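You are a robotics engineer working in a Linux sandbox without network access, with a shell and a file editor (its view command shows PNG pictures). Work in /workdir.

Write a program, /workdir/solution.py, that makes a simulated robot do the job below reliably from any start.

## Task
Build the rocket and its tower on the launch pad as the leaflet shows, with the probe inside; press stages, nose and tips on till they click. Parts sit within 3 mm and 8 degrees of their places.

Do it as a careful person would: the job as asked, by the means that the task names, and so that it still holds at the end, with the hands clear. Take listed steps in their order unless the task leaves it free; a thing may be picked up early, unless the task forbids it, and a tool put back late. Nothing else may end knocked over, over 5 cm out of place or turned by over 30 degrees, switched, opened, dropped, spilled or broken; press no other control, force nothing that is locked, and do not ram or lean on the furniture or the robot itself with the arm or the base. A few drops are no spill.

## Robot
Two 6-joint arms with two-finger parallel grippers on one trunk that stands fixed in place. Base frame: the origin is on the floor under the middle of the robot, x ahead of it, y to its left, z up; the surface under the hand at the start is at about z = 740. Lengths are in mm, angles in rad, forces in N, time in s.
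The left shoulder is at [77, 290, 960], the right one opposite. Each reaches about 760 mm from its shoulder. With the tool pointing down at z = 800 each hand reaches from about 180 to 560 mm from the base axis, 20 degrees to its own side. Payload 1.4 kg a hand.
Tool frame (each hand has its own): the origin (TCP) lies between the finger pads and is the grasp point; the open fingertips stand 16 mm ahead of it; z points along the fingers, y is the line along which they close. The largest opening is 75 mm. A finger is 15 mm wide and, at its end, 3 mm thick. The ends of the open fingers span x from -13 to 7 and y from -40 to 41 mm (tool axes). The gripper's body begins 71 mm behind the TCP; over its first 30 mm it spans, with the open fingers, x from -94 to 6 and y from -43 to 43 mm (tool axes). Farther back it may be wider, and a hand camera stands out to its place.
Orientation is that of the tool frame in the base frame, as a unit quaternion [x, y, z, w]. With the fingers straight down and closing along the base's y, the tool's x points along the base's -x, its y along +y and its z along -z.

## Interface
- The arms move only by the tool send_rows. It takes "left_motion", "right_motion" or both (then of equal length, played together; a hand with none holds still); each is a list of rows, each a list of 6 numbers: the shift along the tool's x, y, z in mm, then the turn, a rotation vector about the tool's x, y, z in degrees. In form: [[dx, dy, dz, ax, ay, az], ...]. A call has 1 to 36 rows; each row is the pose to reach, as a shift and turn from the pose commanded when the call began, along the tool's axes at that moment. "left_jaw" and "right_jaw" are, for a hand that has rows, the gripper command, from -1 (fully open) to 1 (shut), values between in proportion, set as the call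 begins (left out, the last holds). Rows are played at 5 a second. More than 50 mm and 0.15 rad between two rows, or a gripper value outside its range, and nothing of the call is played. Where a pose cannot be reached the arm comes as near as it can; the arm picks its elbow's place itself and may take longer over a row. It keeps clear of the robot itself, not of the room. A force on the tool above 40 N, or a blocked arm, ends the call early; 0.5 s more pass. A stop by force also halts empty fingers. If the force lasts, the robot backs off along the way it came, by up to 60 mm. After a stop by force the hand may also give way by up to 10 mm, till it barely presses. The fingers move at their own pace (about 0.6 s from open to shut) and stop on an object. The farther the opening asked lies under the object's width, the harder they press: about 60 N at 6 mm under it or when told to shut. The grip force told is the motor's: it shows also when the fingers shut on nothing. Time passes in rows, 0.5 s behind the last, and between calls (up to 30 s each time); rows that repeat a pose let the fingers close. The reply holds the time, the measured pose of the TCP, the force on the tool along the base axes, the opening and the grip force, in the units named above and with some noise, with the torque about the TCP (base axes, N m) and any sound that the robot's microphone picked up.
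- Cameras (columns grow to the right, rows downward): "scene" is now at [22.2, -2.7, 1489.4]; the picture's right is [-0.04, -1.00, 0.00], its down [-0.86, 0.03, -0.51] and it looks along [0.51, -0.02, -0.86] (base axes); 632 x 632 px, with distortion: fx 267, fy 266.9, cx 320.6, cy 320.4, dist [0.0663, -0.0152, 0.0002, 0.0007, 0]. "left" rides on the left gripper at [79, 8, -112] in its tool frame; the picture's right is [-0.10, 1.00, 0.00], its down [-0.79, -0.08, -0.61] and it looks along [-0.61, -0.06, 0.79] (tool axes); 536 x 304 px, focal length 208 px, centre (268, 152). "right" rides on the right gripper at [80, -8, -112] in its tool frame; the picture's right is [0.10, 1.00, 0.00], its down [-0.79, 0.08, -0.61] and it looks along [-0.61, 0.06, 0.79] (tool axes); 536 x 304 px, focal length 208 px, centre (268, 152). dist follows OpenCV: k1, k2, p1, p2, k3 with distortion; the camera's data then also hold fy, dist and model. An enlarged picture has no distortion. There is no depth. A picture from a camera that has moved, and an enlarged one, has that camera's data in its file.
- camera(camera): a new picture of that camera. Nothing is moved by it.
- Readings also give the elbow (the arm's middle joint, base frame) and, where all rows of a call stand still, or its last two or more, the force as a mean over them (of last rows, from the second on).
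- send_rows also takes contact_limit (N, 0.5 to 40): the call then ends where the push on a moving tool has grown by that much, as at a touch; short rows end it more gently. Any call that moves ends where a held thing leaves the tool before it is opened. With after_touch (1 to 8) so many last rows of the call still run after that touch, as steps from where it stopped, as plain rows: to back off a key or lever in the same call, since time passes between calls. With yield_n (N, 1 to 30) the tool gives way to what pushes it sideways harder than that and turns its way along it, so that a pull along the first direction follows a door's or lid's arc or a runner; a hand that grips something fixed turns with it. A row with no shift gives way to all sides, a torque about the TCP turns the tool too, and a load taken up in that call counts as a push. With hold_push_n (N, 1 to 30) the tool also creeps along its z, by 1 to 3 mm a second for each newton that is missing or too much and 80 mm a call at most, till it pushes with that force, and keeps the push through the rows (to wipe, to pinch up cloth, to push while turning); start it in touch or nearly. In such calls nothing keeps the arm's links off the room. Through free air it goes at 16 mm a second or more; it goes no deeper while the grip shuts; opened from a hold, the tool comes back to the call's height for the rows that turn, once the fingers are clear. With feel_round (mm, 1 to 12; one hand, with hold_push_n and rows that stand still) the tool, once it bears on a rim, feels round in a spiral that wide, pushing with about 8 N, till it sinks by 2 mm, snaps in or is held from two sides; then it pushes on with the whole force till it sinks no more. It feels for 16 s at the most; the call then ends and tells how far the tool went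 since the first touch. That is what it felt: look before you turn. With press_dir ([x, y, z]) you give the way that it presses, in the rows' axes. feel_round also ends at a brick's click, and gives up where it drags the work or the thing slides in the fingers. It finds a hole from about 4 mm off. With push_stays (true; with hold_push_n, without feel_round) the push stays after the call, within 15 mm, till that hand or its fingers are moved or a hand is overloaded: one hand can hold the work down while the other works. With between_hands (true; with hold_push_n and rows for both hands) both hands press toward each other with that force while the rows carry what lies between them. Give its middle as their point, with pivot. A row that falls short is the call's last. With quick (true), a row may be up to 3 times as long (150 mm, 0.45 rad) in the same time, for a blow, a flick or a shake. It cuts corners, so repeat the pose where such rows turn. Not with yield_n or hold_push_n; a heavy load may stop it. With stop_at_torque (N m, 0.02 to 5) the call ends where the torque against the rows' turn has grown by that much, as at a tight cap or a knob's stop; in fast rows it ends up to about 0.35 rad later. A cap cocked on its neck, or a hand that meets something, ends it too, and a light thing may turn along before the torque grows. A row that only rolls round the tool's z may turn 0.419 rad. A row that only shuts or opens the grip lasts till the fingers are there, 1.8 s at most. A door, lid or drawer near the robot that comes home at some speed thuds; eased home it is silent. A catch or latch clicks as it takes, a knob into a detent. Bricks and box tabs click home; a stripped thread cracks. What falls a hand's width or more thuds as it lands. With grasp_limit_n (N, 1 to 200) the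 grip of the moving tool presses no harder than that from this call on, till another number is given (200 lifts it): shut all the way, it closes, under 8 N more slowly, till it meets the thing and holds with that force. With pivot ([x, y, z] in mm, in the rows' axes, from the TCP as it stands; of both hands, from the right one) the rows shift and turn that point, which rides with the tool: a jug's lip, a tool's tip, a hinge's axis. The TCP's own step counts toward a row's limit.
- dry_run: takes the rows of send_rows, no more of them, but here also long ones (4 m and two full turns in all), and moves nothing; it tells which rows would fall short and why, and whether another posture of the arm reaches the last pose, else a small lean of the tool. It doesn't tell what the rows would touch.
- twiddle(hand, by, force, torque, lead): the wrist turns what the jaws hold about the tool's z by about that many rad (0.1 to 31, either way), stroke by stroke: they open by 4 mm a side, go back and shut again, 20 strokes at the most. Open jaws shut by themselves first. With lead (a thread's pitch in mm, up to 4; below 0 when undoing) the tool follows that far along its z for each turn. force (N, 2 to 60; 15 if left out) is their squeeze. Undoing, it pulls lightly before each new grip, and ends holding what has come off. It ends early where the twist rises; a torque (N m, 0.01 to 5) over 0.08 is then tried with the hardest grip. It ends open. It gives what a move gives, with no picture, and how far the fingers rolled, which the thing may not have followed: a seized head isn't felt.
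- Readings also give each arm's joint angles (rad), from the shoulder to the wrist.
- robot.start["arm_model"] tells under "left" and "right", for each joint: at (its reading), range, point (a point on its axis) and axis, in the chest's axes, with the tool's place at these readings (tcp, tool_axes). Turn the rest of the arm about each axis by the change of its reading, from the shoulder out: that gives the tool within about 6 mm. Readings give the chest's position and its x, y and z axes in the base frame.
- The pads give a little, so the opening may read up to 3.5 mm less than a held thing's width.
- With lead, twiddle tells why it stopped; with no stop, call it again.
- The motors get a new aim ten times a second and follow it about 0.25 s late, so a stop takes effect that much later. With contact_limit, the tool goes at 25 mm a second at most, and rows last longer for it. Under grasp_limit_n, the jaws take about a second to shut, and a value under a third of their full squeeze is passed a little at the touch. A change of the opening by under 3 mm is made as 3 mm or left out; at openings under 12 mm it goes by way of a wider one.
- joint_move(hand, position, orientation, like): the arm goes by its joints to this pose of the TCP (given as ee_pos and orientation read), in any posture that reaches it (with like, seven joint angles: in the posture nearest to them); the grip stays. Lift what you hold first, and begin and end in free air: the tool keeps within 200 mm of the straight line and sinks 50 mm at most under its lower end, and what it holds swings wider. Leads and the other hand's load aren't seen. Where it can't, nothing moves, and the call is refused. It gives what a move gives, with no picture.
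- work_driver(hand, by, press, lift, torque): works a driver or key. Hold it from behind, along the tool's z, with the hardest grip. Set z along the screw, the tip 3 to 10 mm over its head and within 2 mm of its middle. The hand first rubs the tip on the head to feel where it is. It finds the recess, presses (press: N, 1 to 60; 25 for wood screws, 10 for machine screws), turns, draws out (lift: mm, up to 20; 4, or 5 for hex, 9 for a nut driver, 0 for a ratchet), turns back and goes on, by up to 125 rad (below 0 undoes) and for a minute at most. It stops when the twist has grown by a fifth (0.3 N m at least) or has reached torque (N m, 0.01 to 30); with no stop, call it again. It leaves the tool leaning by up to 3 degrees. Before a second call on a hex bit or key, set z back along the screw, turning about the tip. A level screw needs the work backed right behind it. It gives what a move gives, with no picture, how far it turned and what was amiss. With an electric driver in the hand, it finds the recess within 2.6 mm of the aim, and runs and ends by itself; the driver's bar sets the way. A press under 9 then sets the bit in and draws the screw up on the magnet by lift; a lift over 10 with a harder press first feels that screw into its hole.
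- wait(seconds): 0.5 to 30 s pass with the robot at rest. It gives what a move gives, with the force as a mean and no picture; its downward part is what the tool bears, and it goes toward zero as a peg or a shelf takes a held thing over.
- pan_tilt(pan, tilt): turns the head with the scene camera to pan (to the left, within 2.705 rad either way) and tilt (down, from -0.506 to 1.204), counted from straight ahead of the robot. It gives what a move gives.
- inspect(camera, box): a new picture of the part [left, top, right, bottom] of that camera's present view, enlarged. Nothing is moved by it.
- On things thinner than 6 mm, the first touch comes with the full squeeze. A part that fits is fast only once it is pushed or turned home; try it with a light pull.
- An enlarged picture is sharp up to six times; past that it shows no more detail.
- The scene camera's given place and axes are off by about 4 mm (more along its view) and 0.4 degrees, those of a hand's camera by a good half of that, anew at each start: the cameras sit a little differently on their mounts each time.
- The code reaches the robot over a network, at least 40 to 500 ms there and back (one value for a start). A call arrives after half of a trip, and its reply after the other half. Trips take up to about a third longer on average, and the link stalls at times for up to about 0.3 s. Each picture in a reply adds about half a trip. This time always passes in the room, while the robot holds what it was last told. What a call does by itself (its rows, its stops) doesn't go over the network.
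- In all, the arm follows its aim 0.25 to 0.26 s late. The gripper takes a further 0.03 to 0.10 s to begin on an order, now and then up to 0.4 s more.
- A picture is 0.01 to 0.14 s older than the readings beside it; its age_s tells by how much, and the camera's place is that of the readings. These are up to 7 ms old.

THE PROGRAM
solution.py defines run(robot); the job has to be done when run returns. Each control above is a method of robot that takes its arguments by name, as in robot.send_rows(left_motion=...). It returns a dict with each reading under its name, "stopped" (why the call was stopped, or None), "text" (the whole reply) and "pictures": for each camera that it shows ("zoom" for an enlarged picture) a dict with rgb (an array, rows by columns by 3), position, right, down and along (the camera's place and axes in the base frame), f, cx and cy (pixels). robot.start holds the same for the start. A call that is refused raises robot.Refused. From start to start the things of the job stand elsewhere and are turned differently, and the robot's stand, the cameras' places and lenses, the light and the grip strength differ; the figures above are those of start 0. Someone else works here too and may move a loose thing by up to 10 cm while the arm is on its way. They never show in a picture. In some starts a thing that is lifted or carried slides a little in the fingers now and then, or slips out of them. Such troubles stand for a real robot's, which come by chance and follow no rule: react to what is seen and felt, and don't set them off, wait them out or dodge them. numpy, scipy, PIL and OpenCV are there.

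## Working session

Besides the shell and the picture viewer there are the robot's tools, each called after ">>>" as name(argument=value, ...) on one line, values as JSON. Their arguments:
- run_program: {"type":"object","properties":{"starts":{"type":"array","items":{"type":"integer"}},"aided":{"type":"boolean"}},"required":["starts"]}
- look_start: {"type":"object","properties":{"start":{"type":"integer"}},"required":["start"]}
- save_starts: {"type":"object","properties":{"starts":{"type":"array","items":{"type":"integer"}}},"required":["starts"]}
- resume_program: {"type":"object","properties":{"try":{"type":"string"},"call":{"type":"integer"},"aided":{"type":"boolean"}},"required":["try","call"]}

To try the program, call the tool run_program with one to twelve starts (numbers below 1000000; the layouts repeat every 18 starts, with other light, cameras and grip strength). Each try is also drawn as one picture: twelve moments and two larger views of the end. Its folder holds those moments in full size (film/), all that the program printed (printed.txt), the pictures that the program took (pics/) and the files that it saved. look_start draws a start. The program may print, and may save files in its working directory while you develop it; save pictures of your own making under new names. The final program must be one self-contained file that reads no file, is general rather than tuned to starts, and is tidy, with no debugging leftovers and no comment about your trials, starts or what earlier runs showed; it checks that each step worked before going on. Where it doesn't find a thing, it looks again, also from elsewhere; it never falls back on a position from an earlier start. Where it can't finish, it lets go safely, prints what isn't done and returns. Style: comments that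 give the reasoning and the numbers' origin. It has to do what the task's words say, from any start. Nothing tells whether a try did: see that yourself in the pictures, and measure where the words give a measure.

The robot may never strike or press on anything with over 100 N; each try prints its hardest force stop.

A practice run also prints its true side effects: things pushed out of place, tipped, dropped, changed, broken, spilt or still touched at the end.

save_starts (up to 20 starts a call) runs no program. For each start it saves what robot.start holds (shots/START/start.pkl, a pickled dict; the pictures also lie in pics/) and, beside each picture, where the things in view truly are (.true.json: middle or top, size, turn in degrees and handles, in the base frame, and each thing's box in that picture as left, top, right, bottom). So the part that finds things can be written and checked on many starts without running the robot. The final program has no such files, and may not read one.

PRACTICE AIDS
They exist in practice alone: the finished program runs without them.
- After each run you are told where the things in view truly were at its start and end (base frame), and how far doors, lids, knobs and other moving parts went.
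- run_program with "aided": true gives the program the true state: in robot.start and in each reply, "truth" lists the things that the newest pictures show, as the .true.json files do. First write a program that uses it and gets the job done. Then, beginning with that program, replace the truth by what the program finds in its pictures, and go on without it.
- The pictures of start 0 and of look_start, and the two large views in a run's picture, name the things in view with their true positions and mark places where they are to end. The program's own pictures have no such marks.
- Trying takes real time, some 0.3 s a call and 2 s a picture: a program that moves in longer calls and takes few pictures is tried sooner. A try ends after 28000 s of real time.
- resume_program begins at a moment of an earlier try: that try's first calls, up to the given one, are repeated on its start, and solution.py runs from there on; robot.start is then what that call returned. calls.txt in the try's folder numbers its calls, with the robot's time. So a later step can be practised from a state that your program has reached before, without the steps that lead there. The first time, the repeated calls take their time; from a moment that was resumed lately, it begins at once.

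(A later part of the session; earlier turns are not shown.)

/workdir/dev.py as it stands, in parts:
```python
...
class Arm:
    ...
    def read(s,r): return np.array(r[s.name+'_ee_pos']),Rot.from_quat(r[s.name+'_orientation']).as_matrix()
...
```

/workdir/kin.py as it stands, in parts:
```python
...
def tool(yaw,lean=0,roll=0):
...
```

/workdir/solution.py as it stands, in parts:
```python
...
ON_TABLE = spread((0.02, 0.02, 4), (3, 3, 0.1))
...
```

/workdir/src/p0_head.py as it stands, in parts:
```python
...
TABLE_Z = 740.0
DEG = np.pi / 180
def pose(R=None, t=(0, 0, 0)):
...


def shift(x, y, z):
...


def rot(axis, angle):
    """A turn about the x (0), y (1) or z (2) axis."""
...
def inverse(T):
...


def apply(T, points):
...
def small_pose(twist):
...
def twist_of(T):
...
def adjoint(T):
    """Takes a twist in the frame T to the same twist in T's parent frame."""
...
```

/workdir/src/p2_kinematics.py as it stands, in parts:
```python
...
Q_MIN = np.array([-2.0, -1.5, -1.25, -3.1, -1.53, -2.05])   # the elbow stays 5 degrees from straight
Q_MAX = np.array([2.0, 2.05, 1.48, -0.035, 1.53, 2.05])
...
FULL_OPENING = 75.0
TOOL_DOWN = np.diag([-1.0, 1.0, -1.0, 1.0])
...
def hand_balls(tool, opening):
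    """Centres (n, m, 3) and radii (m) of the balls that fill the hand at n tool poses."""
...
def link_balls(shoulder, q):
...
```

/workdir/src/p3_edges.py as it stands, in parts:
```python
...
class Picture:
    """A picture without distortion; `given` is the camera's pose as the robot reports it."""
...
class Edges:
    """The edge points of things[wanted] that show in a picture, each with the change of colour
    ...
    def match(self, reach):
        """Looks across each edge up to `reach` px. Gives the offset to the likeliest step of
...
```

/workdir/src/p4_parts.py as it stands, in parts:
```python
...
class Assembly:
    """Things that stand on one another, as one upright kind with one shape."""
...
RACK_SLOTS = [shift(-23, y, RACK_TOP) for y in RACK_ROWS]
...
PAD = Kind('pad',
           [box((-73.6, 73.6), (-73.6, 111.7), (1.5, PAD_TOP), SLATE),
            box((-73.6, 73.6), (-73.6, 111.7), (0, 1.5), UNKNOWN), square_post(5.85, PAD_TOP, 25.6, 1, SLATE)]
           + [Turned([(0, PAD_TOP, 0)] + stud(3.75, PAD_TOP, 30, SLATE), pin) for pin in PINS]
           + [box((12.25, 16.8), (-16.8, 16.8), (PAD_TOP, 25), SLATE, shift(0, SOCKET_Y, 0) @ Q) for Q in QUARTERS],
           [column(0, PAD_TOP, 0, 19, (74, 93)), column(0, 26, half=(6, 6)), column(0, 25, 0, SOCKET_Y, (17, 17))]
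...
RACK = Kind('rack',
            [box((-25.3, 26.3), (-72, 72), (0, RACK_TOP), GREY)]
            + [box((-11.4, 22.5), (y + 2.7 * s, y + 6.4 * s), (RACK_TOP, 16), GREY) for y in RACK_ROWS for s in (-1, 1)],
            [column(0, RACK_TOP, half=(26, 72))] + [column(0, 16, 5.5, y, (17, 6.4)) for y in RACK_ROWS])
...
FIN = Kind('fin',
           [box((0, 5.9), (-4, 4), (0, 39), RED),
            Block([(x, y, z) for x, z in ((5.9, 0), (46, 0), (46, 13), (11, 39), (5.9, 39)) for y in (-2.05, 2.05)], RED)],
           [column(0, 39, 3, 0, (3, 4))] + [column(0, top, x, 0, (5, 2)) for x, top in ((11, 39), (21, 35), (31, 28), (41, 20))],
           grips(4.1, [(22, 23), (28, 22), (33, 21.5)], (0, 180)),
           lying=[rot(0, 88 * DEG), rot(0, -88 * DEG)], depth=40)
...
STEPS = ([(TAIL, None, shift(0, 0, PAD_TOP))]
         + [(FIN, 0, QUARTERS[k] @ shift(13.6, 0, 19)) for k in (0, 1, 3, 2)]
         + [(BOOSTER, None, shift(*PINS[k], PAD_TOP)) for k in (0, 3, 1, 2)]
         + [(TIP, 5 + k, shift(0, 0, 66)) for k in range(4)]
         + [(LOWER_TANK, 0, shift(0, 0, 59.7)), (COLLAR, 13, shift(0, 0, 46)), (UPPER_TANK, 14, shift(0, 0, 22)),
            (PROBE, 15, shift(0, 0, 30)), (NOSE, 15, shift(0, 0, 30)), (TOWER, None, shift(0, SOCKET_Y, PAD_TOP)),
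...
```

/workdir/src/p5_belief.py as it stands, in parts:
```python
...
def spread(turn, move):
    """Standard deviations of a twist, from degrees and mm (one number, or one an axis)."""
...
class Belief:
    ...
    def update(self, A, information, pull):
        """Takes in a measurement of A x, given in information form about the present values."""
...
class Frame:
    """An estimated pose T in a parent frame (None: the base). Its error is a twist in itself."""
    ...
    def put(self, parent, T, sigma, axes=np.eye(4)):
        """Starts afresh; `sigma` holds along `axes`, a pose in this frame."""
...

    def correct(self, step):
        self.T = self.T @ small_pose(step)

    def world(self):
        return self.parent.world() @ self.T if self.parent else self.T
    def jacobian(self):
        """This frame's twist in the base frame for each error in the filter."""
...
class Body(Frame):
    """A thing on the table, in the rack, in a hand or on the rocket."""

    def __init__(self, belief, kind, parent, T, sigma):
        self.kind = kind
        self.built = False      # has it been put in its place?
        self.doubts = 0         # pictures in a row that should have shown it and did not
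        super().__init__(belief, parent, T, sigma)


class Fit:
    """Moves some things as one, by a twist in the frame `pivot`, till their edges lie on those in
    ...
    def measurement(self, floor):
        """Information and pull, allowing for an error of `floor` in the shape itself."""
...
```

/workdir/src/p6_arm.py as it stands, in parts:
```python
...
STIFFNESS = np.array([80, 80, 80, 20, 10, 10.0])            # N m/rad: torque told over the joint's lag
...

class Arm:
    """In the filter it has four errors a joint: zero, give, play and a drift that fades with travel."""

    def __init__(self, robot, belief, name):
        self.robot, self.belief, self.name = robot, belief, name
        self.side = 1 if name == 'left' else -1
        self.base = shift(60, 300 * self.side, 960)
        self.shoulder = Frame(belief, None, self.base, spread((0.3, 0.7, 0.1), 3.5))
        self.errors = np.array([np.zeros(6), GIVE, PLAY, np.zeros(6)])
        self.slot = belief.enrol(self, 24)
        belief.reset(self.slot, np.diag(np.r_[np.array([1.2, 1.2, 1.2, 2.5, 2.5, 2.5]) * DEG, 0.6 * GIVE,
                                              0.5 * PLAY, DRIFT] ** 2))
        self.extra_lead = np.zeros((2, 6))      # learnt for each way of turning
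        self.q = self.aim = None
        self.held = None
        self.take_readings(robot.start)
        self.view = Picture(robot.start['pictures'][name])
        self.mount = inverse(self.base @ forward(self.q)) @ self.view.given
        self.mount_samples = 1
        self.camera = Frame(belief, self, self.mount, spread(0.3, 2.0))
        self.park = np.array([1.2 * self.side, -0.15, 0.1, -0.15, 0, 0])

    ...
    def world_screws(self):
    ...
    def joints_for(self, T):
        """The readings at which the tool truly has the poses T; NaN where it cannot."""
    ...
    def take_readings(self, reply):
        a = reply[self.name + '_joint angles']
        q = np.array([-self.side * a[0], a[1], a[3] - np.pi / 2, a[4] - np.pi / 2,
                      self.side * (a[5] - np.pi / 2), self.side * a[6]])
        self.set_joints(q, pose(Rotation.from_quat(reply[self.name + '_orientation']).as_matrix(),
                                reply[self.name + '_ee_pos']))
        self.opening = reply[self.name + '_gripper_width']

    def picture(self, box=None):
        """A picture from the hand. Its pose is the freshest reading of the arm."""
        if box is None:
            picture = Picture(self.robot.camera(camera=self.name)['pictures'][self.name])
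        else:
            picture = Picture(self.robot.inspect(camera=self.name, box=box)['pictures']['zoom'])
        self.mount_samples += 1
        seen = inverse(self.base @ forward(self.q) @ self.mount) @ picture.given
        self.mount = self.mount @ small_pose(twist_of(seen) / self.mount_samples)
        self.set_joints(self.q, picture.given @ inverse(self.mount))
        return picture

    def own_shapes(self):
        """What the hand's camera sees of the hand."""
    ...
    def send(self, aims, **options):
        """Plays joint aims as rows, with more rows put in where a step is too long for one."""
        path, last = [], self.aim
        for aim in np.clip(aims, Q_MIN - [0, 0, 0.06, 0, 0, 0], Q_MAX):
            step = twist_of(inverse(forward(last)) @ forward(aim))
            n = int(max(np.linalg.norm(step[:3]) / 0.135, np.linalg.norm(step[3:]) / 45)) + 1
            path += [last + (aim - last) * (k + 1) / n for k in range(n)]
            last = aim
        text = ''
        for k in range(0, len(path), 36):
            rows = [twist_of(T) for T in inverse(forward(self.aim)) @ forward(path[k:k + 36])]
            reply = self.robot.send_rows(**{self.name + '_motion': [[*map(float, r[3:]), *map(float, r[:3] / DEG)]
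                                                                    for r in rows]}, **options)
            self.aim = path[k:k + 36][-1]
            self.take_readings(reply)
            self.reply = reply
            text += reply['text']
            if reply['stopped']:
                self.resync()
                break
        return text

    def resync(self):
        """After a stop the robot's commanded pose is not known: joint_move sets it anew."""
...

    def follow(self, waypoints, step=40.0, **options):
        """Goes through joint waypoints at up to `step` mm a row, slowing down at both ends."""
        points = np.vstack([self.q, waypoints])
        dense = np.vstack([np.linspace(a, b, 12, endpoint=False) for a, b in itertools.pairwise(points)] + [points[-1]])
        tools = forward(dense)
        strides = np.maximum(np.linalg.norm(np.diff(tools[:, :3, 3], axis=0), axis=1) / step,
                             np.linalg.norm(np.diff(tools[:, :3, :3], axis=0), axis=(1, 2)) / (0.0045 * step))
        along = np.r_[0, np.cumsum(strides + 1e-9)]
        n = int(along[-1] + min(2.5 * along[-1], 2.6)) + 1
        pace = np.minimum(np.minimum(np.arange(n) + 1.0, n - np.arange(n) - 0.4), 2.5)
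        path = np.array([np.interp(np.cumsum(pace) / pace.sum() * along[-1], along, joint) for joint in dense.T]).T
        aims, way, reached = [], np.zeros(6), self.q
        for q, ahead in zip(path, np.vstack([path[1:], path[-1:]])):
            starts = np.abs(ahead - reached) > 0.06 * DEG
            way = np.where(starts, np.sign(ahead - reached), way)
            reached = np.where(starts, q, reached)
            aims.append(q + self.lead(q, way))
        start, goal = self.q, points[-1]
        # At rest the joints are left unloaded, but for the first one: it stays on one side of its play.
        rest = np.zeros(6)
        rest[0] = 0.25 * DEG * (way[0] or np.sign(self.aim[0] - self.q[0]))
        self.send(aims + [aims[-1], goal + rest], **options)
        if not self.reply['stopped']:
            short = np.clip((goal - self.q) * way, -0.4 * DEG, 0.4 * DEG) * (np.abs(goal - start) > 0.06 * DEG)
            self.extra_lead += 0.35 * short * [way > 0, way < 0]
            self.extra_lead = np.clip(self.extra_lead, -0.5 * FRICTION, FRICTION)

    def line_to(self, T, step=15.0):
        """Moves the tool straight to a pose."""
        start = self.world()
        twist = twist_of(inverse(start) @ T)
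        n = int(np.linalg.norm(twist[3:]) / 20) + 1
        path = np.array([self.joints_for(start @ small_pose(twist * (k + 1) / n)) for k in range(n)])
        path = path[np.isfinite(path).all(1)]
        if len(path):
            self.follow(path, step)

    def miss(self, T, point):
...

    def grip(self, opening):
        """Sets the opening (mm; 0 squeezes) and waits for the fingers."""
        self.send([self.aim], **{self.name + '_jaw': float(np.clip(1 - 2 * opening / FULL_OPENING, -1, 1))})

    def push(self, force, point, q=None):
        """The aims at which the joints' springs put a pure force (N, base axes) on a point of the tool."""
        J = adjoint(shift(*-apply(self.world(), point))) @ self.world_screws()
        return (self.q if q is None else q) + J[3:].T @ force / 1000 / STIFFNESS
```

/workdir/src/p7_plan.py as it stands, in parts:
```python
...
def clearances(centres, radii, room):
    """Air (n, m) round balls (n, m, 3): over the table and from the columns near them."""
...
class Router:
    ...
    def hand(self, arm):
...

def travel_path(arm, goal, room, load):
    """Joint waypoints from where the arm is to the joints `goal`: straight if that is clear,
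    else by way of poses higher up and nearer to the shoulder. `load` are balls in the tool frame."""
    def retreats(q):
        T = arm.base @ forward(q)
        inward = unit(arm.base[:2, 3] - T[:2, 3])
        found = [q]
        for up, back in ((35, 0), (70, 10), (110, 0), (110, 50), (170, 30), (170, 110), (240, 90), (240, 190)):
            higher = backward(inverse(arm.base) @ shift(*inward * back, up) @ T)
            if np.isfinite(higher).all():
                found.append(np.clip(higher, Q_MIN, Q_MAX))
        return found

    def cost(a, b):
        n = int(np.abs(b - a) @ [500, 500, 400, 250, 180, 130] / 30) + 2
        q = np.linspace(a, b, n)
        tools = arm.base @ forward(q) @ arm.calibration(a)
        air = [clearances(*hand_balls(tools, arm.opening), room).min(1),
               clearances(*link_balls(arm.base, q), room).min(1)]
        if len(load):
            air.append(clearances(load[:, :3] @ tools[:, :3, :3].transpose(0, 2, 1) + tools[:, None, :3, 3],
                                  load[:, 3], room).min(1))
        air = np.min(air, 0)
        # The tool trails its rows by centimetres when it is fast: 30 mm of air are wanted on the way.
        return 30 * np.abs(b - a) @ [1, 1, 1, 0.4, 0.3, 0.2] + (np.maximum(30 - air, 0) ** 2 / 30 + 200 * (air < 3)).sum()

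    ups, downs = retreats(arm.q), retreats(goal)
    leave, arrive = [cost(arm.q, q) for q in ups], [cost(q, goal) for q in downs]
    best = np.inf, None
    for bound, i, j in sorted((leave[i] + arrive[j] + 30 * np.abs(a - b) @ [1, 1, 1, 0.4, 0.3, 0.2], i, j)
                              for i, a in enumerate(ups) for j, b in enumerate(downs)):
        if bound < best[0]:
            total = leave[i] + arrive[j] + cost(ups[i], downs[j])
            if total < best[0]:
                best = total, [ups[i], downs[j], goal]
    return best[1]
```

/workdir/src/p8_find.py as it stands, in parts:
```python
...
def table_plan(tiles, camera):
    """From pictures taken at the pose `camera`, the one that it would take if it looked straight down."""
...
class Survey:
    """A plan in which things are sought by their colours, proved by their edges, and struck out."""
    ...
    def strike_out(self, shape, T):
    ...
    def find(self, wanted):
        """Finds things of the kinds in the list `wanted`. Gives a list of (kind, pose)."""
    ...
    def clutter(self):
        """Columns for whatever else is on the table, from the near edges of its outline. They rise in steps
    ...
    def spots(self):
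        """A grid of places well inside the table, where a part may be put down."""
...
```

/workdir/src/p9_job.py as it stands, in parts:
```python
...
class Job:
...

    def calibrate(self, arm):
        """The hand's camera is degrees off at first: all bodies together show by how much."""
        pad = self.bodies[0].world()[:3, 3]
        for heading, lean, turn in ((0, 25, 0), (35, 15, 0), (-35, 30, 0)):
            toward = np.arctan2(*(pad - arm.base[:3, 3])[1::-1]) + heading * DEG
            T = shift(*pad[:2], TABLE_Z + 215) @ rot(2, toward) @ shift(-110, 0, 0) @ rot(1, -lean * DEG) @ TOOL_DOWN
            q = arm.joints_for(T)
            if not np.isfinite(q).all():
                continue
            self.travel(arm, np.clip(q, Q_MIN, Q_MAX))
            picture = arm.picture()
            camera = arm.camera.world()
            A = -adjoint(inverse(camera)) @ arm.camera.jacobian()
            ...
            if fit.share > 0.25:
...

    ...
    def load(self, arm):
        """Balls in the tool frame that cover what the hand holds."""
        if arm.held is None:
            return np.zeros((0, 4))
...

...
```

```bash
cd /workdir && python3 - <<'E'
def sub(p,a,b):
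    s=open(p).read();assert s.count(a)==1,(p,a,s.count(a));open(p,'w').write(s.replace(a,b))
p='src/p5_belief.py'
sub(p,'''    def correct(self, step):
        self.T = self.T @ small_pose(step)

''','''    def settle(self, T, sigma):
        """Takes it as known, to `sigma`, that the pose is T."""
        A = np.eye(Belief.SIZE)[self.slot]
        self.belief.update(A, np.diag(sigma ** -2), twist_of(inverse(self.T) @ T) / sigma ** 2)

    def correct(self, step):
        self.T = self.T @ small_pose(step)

''')
sub(p,'''    def __init__(self, belief, kind, parent, T, sigma):
        self.kind = kind
        self.built = False      # has it been put in its place?
        self.doubts = 0         # pictures in a row that should have shown it and did not
        super().__init__(belief, parent, T, sigma)
''','''    def __init__(self, belief, kind, parent=None, T=np.eye(4), sigma=np.zeros(6)):
        self.kind = kind
        self.built = False          # has it been put in its place, and checked there?
        self.lost = parent is None
        self.doubts = 0             # pictures in a row that should have shown it and did not
        super().__init__(belief, parent, T, sigma)

    def line(self):
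        """It, and the bodies that it stands on."""
        return [self] + (self.parent.line() if isinstance(self.parent, Body) else [])
''')
p='src/p6_arm.py'
sub(p,'''        self.held = None
''','''        self.held = self.sound = None       # the body in the hand, and whether the hold is fit to seat it
        self.clicks = 0
''')
sub(p,'''        self.opening = reply[self.name + '_gripper_width']
''','''        self.opening = reply[self.name + '_gripper_width']
        self.listen(reply)

    def listen(self, reply):
        self.clicks += any(line.startswith('heard') and ('snap' in line or 'click' in line)
                           for line in reply['text'].splitlines())
        DEV.reply(self, reply)  # dev

    def loosen(self, angle):
        """Under a push the links give by more than is reckoned with."""
        drift = slice(self.slot.stop - 6, self.slot.stop)
        self.belief.P[drift, drift] += angle ** 2 * np.eye(6)
''')
sub(p,'''        if box is None:
            picture = Picture(self.robot.camera(camera=self.name)['pictures'][self.name])
        else:
            picture = Picture(self.robot.inspect(camera=self.name, box=box)['pictures']['zoom'])
''','''        reply = self.robot.inspect(camera=self.name, box=box) if box else self.robot.camera(camera=self.name)
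        picture = Picture(reply['pictures']['zoom' if box else self.name])
        self.listen(reply)
''')
sub(p,'''        text = ''
        for k in range(0, len(path), 36):''','''        for k in range(0, len(path), 36):''')
sub(p,'''            self.reply = reply
            text += reply['text']
            if reply['stopped']:
                self.resync()
                break
        return text
''','''            if reply['stopped']:
                self.resync()
                return False
        return True
''')
sub(p,'''        """Plays joint aims as rows, with more rows put in where a step is too long for one."""''','''        """Plays joint aims as rows, with more rows put in where a step is too long for one. False if it was stopped."""''')
sub(p,'''    def follow(self, waypoints, step=40.0, **options):
        """Goes through joint waypoints at up to `step` mm a row, slowing down at both ends."""''','''    def follow(self, waypoints, step=40.0, free=True, **options):
        """Goes through joint waypoints at up to `step` mm a row, slowing down at both ends. Where the way
        is `free`, how short it falls corrects the leads."""''')
sub(p,'''        self.send(aims + [aims[-1], goal + rest], **options)
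        if not self.reply['stopped']:
''','''        if not self.send(aims + [aims[-1], goal + rest], **options):
            raise Setback(f'the {self.name} arm was stopped on its way')
        if free:
''')
sub(p,'''    def line_to(self, T, step=15.0):
        """Moves the tool straight to a pose."""''','''    def joints_above(self, T, height):
        """The joints for the highest pose, up to `height` mm over T, that the arm reaches."""
        for h in np.arange(height, -3, -3):
            q = self.joints_for(shift(0, 0, h) @ T)
            if np.isfinite(q).all() and (q > Q_MIN).all() and (q < Q_MAX).all():
                return q
        raise Setback(f'the {self.name} arm does not reach')

    def line_to(self, T, step=15.0, free=True):
        """Moves the tool straight to a pose, or as far toward it as the arm reaches."""''')
sub(p,'''        n = int(np.linalg.norm(twist[3:]) / 20) + 1''','''        n = int(np.linalg.norm(twist[3:]) / 8) + 1''')
sub(p,"            self.follow(path, step)\n","            self.follow(path, step, free)\n")
sub(p,'''class Arm:
''','''class Setback(Exception):
    """Something is not as expected: the table has to be looked at again before the next try."""


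class Arm:
''')
sub(p,'''    def grip(self, opening):
        """Sets the opening (mm; 0 squeezes) and waits for the fingers."""
        self.send([self.aim], **{self.name + '_jaw': float(np.clip(1 - 2 * opening / FULL_OPENING, -1, 1))})
''','''    def jaw(self, opening):
        """The option of send_rows that sets an opening (mm; 0 squeezes)."""
        return {self.name + '_jaw': float(np.clip(1 - 2 * opening / FULL_OPENING, -1, 1))}

    def grip(self, opening):
        self.send([self.aim], **self.jaw(opening))
''')
sub(p,'''    def push(self, force, point, q=None):
        """The aims at which the joints' springs put a pure force (N, base axes) on a point of the tool."""
        J = adjoint(shift(*-apply(self.world(), point))) @ self.world_screws()
        return (self.q if q is None else q) + J[3:].T @ force / 1000 / STIFFNESS
''','''    def push(self, q, force, point):
        """Aims so far beyond the joints q that their springs put a pure force (N, base axes) on a point of
        the tool. It comes and goes in small steps, since the joints do not all follow equally fast."""
        J = adjoint(shift(*-apply(self.world(), point))) @ self.world_screws()
        aim = q + J[3:].T @ force / 1000 / STIFFNESS
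        rows = int(np.linalg.norm(J[3:] @ (aim - self.aim)) / 7) + 2
        return self.send([*np.linspace(self.aim, aim, rows + 1)[1:], aim])
''')
p='src/p7_plan.py'
sub(p,'''def travel_path(arm, goal, room, load):
    """Joint waypoints from where the arm is to the joints `goal`: straight if that is clear,
    else by way of poses higher up and nearer to the shoulder. `load` are balls in the tool frame."""
''','''def travel_path(arm, goal, room, load):
    """Joint waypoints from where the arm is to the joints `goal`: straight if that is clear,
    else by way of poses higher up and nearer to the shoulder. `load` are balls in the tool frame."""
    widened = room + [0, 0, 0, 0, 0, 80, 0]     # a thing may have been moved since it was last seen

''')
sub(p,'''        air = [clearances(*hand_balls(tools, arm.opening), room).min(1),
               clearances(*link_balls(arm.base, q), room).min(1)]
        if len(load):
            air.append(clearances(load[:, :3] @ tools[:, :3, :3].transpose(0, 2, 1) + tools[:, None, :3, 3],
                                  load[:, 3], room).min(1))
        air = np.min(air, 0)
        # The tool trails its rows by centimetres when it is fast: 30 mm of air are wanted on the way.
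        return 30 * np.abs(b - a) @ [1, 1, 1, 0.4, 0.3, 0.2] + (np.maximum(30 - air, 0) ** 2 / 30 + 200 * (air < 3)).sum()
''','''        carried = load[:, :3] @ tools[:, :3, :3].transpose(0, 2, 1) + tools[:, None, :3, 3], load[:, 3]
        centres, radii = zip(hand_balls(tools, arm.opening), link_balls(arm.base, q), carried)
        centres, radii = np.concatenate(centres, 1), np.concatenate(radii)
        air = clearances(centres, radii, room).min(1)
        unsafe = clearances(centres[:, ::4], radii[::4], widened).min(1) < 5
        # The tool trails its rows by centimetres when it is fast: 30 mm of air are wanted on the way.
        return effort(a, b) + (np.maximum(30 - air, 0) ** 2 / 30 + 200 * (air < 3) + 4 * unsafe).sum()

    def effort(a, b):
        return np.abs(b - a) @ [30, 30, 30, 12, 9, 6]
''')
sub(p,"leave[i] + arrive[j] + 30 * np.abs(a - b) @ [1, 1, 1, 0.4, 0.3, 0.2], i, j)","leave[i] + arrive[j] + effort(a, b), i, j)")
E
cat > src/p8b_scene.py <<'E'
# ---------------------------------------------------------------------------
# The scene: all bodies, the cameras that measure them, and the arms' ways between them
# ---------------------------------------------------------------------------

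SHAPE_ERROR = spread(0.15, 0.1)             # how well the shapes above match the real parts
UNPLACED = spread((0.02, 0.02, 20), (30, 30, 0.1))      # all that is known is that it rests on the table
IN_RACK = spread((1.0, 0.3, 1.0), (1.5, 0.4, 0.2))


class Scene:
    def __init__(self, robot):
        self.robot, self.belief, self.rng = robot, Belief(), np.random.default_rng(0)
        self.arms = [Arm(robot, self.belief, name) for name in ('left', 'right')]
        self.head = None
        self.pad, rack = Body(self.belief, PAD), Body(self.belief, RACK)
        self.stock = ([self.pad, rack] + [Body(self.belief, FIN, rack, slot, IN_RACK) for slot in RACK_SLOTS]
                      + [Body(self.belief, kind) for kind, _, _ in STEPS if kind is not FIN])
        self.clutter, self.spots = np.zeros((0, 7)), None

    def bodies(self):
        """Those whose places are known."""
        return [body for body in self.stock if not any(b.lost for b in body.line())]

    def room(self, without=None):
        return np.vstack([b.kind.room(b.world()) for b in self.bodies() if b is not without] + [self.clutter])

    def outline(self, body):
        return apply(body.world(), body.kind.shape.corners)

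    # -- measuring --

    def things(self, arm):
        return [(b.kind.shape, b.world()) for b in self.bodies()] + (arm.own_shapes() if arm else [])

    def measure(self, body, picture, camera, prior=None):
        """Fits one body in a picture from the frame `camera`, and takes the result in if its edges are met."""
        pivot = body.world()
        A = adjoint(inverse(pivot)) @ (body.jacobian() - camera.jacobian())
        fit = Fit(picture, camera.world() @ picture.turn, self.things(camera.parent), [self.bodies().index(body)],
                  pivot, A @ self.belief.P @ A.T if prior is None else prior, self.rng)
        body.last = (fit.count, fit.share, fit.surprise if fit.count else 0)  # dev
        if fit.share > 0.45 and fit.surprise < 5:
            self.belief.update(A, *fit.measurement(SHAPE_ERROR))
            body.doubts = 0
            return True
        body.doubts += fit.count > 30 and fit.share < 0.3
        return False

    def observe(self, picture, camera):
        """Measures all bodies, one in the hand last. Gives those that were met where they were expected."""
        bodies = sorted(self.bodies(), key=lambda body: isinstance(body.parent, Arm))
        seen = [body for body in bodies if self.measure(body, picture, camera)]
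        DEV.observed(self, picture, camera)  # dev
        return seen

    def picture(self, arm, points):
        """A picture from the hand, enlarged on some points by up to four times."""
        view = arm.view
        pixels = np.clip(view.pixels(apply(inverse(arm.camera.world()), points)), 0, view.size)
        middle = (pixels.min(0) + pixels.max(0)) / 2
        half = view.size * np.clip(((np.ptp(pixels, axis=0) + 24) / view.size).max(), 0.25, 1) / 2
        middle = np.clip(middle, half, view.size - half)
        return arm.picture([int(round(v)) for v in (*(middle - half), *(middle + half))])

    def look(self, arm, points=None):
        return self.observe(arm.picture() if points is None else self.picture(arm, points), arm.camera)

    def calibrate(self, arm):
        """The hand's camera is degrees off at first: all bodies together show by how much."""
        pad = self.pad.world()[:3, 3]
        toward = np.arctan2(*(pad - arm.base[:3, 3])[1::-1])
        for heading, lean in ((0, 25), (35, 15), (-35, 30)):
            T = (shift(min(pad[0], 510), pad[1], TABLE_Z + 215) @ rot(2, toward + heading * DEG) @ shift(-120, 0, 0)
                 @ rot(1, -lean * DEG) @ TOOL_DOWN)
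            q = arm.joints_for(T)
            if not np.isfinite(q).all():
                continue
            self.travel(arm, np.clip(q, Q_MIN, Q_MAX))
            picture = arm.picture()
            camera = arm.camera.world()
            A = -adjoint(inverse(camera)) @ arm.camera.jacobian()
            fit = Fit(picture, camera, self.things(arm), range(len(self.bodies())), camera,
                      A @ self.belief.P @ A.T, self.rng)
            DEV.log('calibrate', arm.name, fit.count, fit.share, fit.twist / spread(1, 1))  # dev
            if fit.share > 0.25:
                self.belief.update(A, *fit.measurement(spread(0.3, 2.0)))
                self.observe(picture, arm.camera)

    # -- finding --

    def as_kind(self, body):
        """A body with all that stands on it."""
        things = [(b.kind.shape, inverse(body.world()) @ b.world()) for b in self.stock if body in b.line()]
        return body.kind if len(things) == 1 else Assembly(things)

    def relocate(self, plan, camera, wanted):
        """Seeks some bodies anywhere in a plan. Those that it does not show stay as they were."""
        survey = Survey(plan, self.rng)
        wanted = [body for body in wanted if not any(b in wanted for b in body.line()[1:])]
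        for body in self.bodies():
            if not any(b in wanted for b in body.line()):
                survey.strike_out(body.kind.shape, body.world())
        kinds = [self.as_kind(body) for body in wanted]
        found = survey.find(kinds)
        placed = []
        while found:
            # Like bodies go to the nearest of the places found.
            _, i, j = min((np.linalg.norm((body.world() - T)[:3, 3]), i, j) for i, body in enumerate(wanted)
                          for j, (kind, T) in enumerate(found) if kinds[i] is kind and body not in placed)
            body, T = wanted[i], found.pop(j)[1]
            DEV.log('  found', body.kind.name, T[:3, 3], round(T[2, 2], 2), 'was', body.world()[:3, 3] if not body.lost else '-')  # dev
            self.rest(body, T, UNPLACED)
            body.lost, body.built, body.doubts = False, False, 0
            placed.append(body)
        for body in placed:
            pivot = shift(*apply(body.world(), body.kind.shape.centre))
            B = adjoint(inverse(body.world()) @ pivot) * ON_TABLE * 0.3
            if not self.measure(body, plan, camera, B @ B.T):
                body.settle(body.T, spread(8, 8))
        return survey

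    def rest(self, body, T, sigma):
        """Puts a body on the table. One that lies may do so at a somewhat other slope than its kind's."""
        if T[2, 2] < 0.99:
            sigma = np.maximum(sigma, spread((2.5, 2.5, 0), (0, 0, 0.7)))
        body.put(None, T, sigma, inverse(T) @ shift(*apply(T, body.kind.shape.centre)))

    def unsure(self):
        return [body for body in self.stock if not isinstance(body.parent, Arm) and (body.lost or body.doubts > 1)]

    def survey(self):
        """Takes the whole table in from the head, with the arms out of the way."""
        for arm in self.arms:
            self.park(arm)
        if self.head is None:
            self.robot.pan_tilt(pan=0.0, tilt=0.95)
            self.view = Picture(self.robot.camera(camera='scene')['pictures']['scene'])
            self.head = Frame(self.belief, None, self.view.given, spread(0.4, 4.0))
        view, side = self.view, 0.5 * self.view.f
        corners = view.pixels(apply(inverse(view.given), [(x, y, TABLE_Z) for x in PLAN_X for y in PLAN_Y]))
        low, high = np.clip(corners.min(0), 0, view.size), np.clip(corners.max(0), 0, view.size) - side
        lefts, tops = (np.linspace(a, b, int((b - a) / (0.95 * side)) + 2) for a, b in zip(low, high))
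        tiles = [Picture(self.robot.inspect(camera='scene', box=[int(v) for v in (u, v, u + side, v + side)])
                         ['pictures']['zoom']) for v in tops for u in lefts]
        plan = table_plan(tiles, self.head.world())
        DEV.plan(plan, tiles)  # dev
        loose = [body for body in self.bodies() if not body.built and not isinstance(body.parent, Arm)]
        for body in loose:
            if not self.measure(body, plan, self.head):
                body.doubts = 2
        survey = self.relocate(plan, self.head, self.unsure())
        if self.spots is None:
            self.clutter, self.spots = survey.clutter(), survey.spots()
        DEV.observed(self, plan, self.head)  # dev

    def glance(self, arm):
        """Seeks what is in doubt in one picture from the hand."""
        picture = arm.picture()
        self.observe(picture, arm.camera)
        if self.unsure():
            self.relocate(table_plan([picture], arm.camera.world()), arm.camera, self.unsure())

    def search(self):
        """The head does not see behind the rocket or close under itself: the hands look there."""
        for x, y, lean in ((270, 130, -20), (400, 130, 15), (400, 350, 10), (480, 150, 35)):
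            for arm in self.arms:
                if any(body.lost for body in self.stock):
                    T = shift(x, y * arm.side, TABLE_Z + 230) @ rot(2, -20 * DEG * arm.side) @ rot(1, -lean * DEG)
                    self.travel(arm, arm.joints_above(shift(0, 0, -60) @ T @ TOOL_DOWN, 60))
                    self.glance(arm)

    # -- moving --

    def load(self, arm):
        """Balls in the tool frame that cover what the hand holds."""
        if arm.held is None:
            return np.zeros((0, 4))
        corners = arm.held.kind.shape.corners
        corners = corners[::len(corners) // 60 + 1]
        return np.c_[apply(arm.held.T, corners), np.full(len(corners), 2.0)]

    def park(self, arm):
        if np.abs(arm.q - arm.park).max() > 0.1:
            arm.follow(travel_path(arm, arm.park, self.room(arm.held), self.load(arm)))

    def travel(self, arm, q, **options):
        for other in self.arms:
            if other is not arm:
                self.park(other)
        arm.follow(travel_path(arm, q, self.room(arm.held), self.load(arm)), **options)


E
cat > hooks.py <<'E'
import pickle,time,os,traceback
from PIL import Image
class Dev:
    n=0;t0=time.time();f=None;save=True;plans=0;last=None
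    def log(s,*a):
        if s.f is None: s.f=open('log.txt','w');np.set_printoptions(precision=2,suppress=True,linewidth=190)
        print(*[round(float(x),2) if isinstance(x,(float,np.floating)) else x for x in a],file=s.f,flush=True)
    def clock(s): return round(time.time()-s.t0)
    def reply(s,arm,r):
        if arm.name+'_contact_force' in r: s.last=r
        for l in r['text'].split('\n'):
            if l.startswith(('heard','stopped')): s.log('    !!',l)
    def force(s,arm): return s.last[arm.name+'_contact_force']
    def plan(s,plan,tiles):
        s.plans+=1
        if s.plans==1: pickle.dump([dict(rgb=t.rgb.astype('u1'),f=t.f,cx=t.centre[0]+.5,cy=t.centre[1]+.5,position=t.given[:3,3],right=t.given[:3,0],down=t.given[:3,1],along=t.given[:3,2]) for t in tiles],open('tiles.pkl','wb'))
    def observed(s,job,pic,camera):
        s.n+=1
        s.log('      pic',s.n,' '.join('%s:%d/%.2f/%.1f'%(b.kind.name[:4]+b.kind.name[-1],*b.last) for b in job.bodies() if getattr(b,'last',(0,))[0]))
        if not s.save: return
        th=job.things(camera.parent);E=Edges(pic,camera.world()@pic.turn,th,range(len(th)))
        im=pic.rgb.clip(0,255).astype('u1').copy()
        if len(E.pixel):
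            off,st=E.match(2.5)
            for p,o,t in zip(E.pixel,off,st): cv2.circle(im,tuple(np.round(p*4).astype(int).tolist()),2,(0,255,0) if t>.2 and abs(o)<1.3 else (255,0,255),-1,cv2.LINE_AA,2)
        cv2.putText(im,str(s.n),(4,16),0,.5,(0,255,255))
        os.makedirs('ov',exist_ok=True);Image.fromarray(im).save('ov/%03d.jpg'%s.n,quality=88)
DEV=Dev()
E
cat > lib.py <<'E'
import glob,pickle,time,os,sys
for _f in sorted(glob.glob('/workdir/src/p*.py'))+['/workdir/hooks.py']: exec(compile(open(_f).read(),_f,'exec'))
np.set_printoptions(precision=2,suppress=True,linewidth=170)
DEV.f=sys.stdout;DEV.save=False
E
ls src; echo $LC_ALL $LANG; cat src/p*.py | grep -n "^class\|^# [A-Z].*" | head -5; df -h /workdir | tail -1; du -sh runs
```

```text
p0_head.py
p1_shapes.py
p2_kinematics.py
p3_edges.py
p4_parts.py
p5_belief.py
p6_arm.py
p7_plan.py
p8_find.py
p8b_scene.py
p9_job.py
C.UTF-8
10:# Poses (4 x 4 matrices, mm) and twists (turn in rad, then shift in mm)
80:# Shapes: turned solids and convex blocks, which rays can hit and which have edges
83:# Colours as the scene camera shows them in neutral light: on walls, which the wood tints, and on tops.
84:# UNKNOWN stands for whatever has no one colour (a lattice, print, the room).
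100:class Turned:
/dev/vda        252G  2.5G   79G   3% /
751M	runs
```

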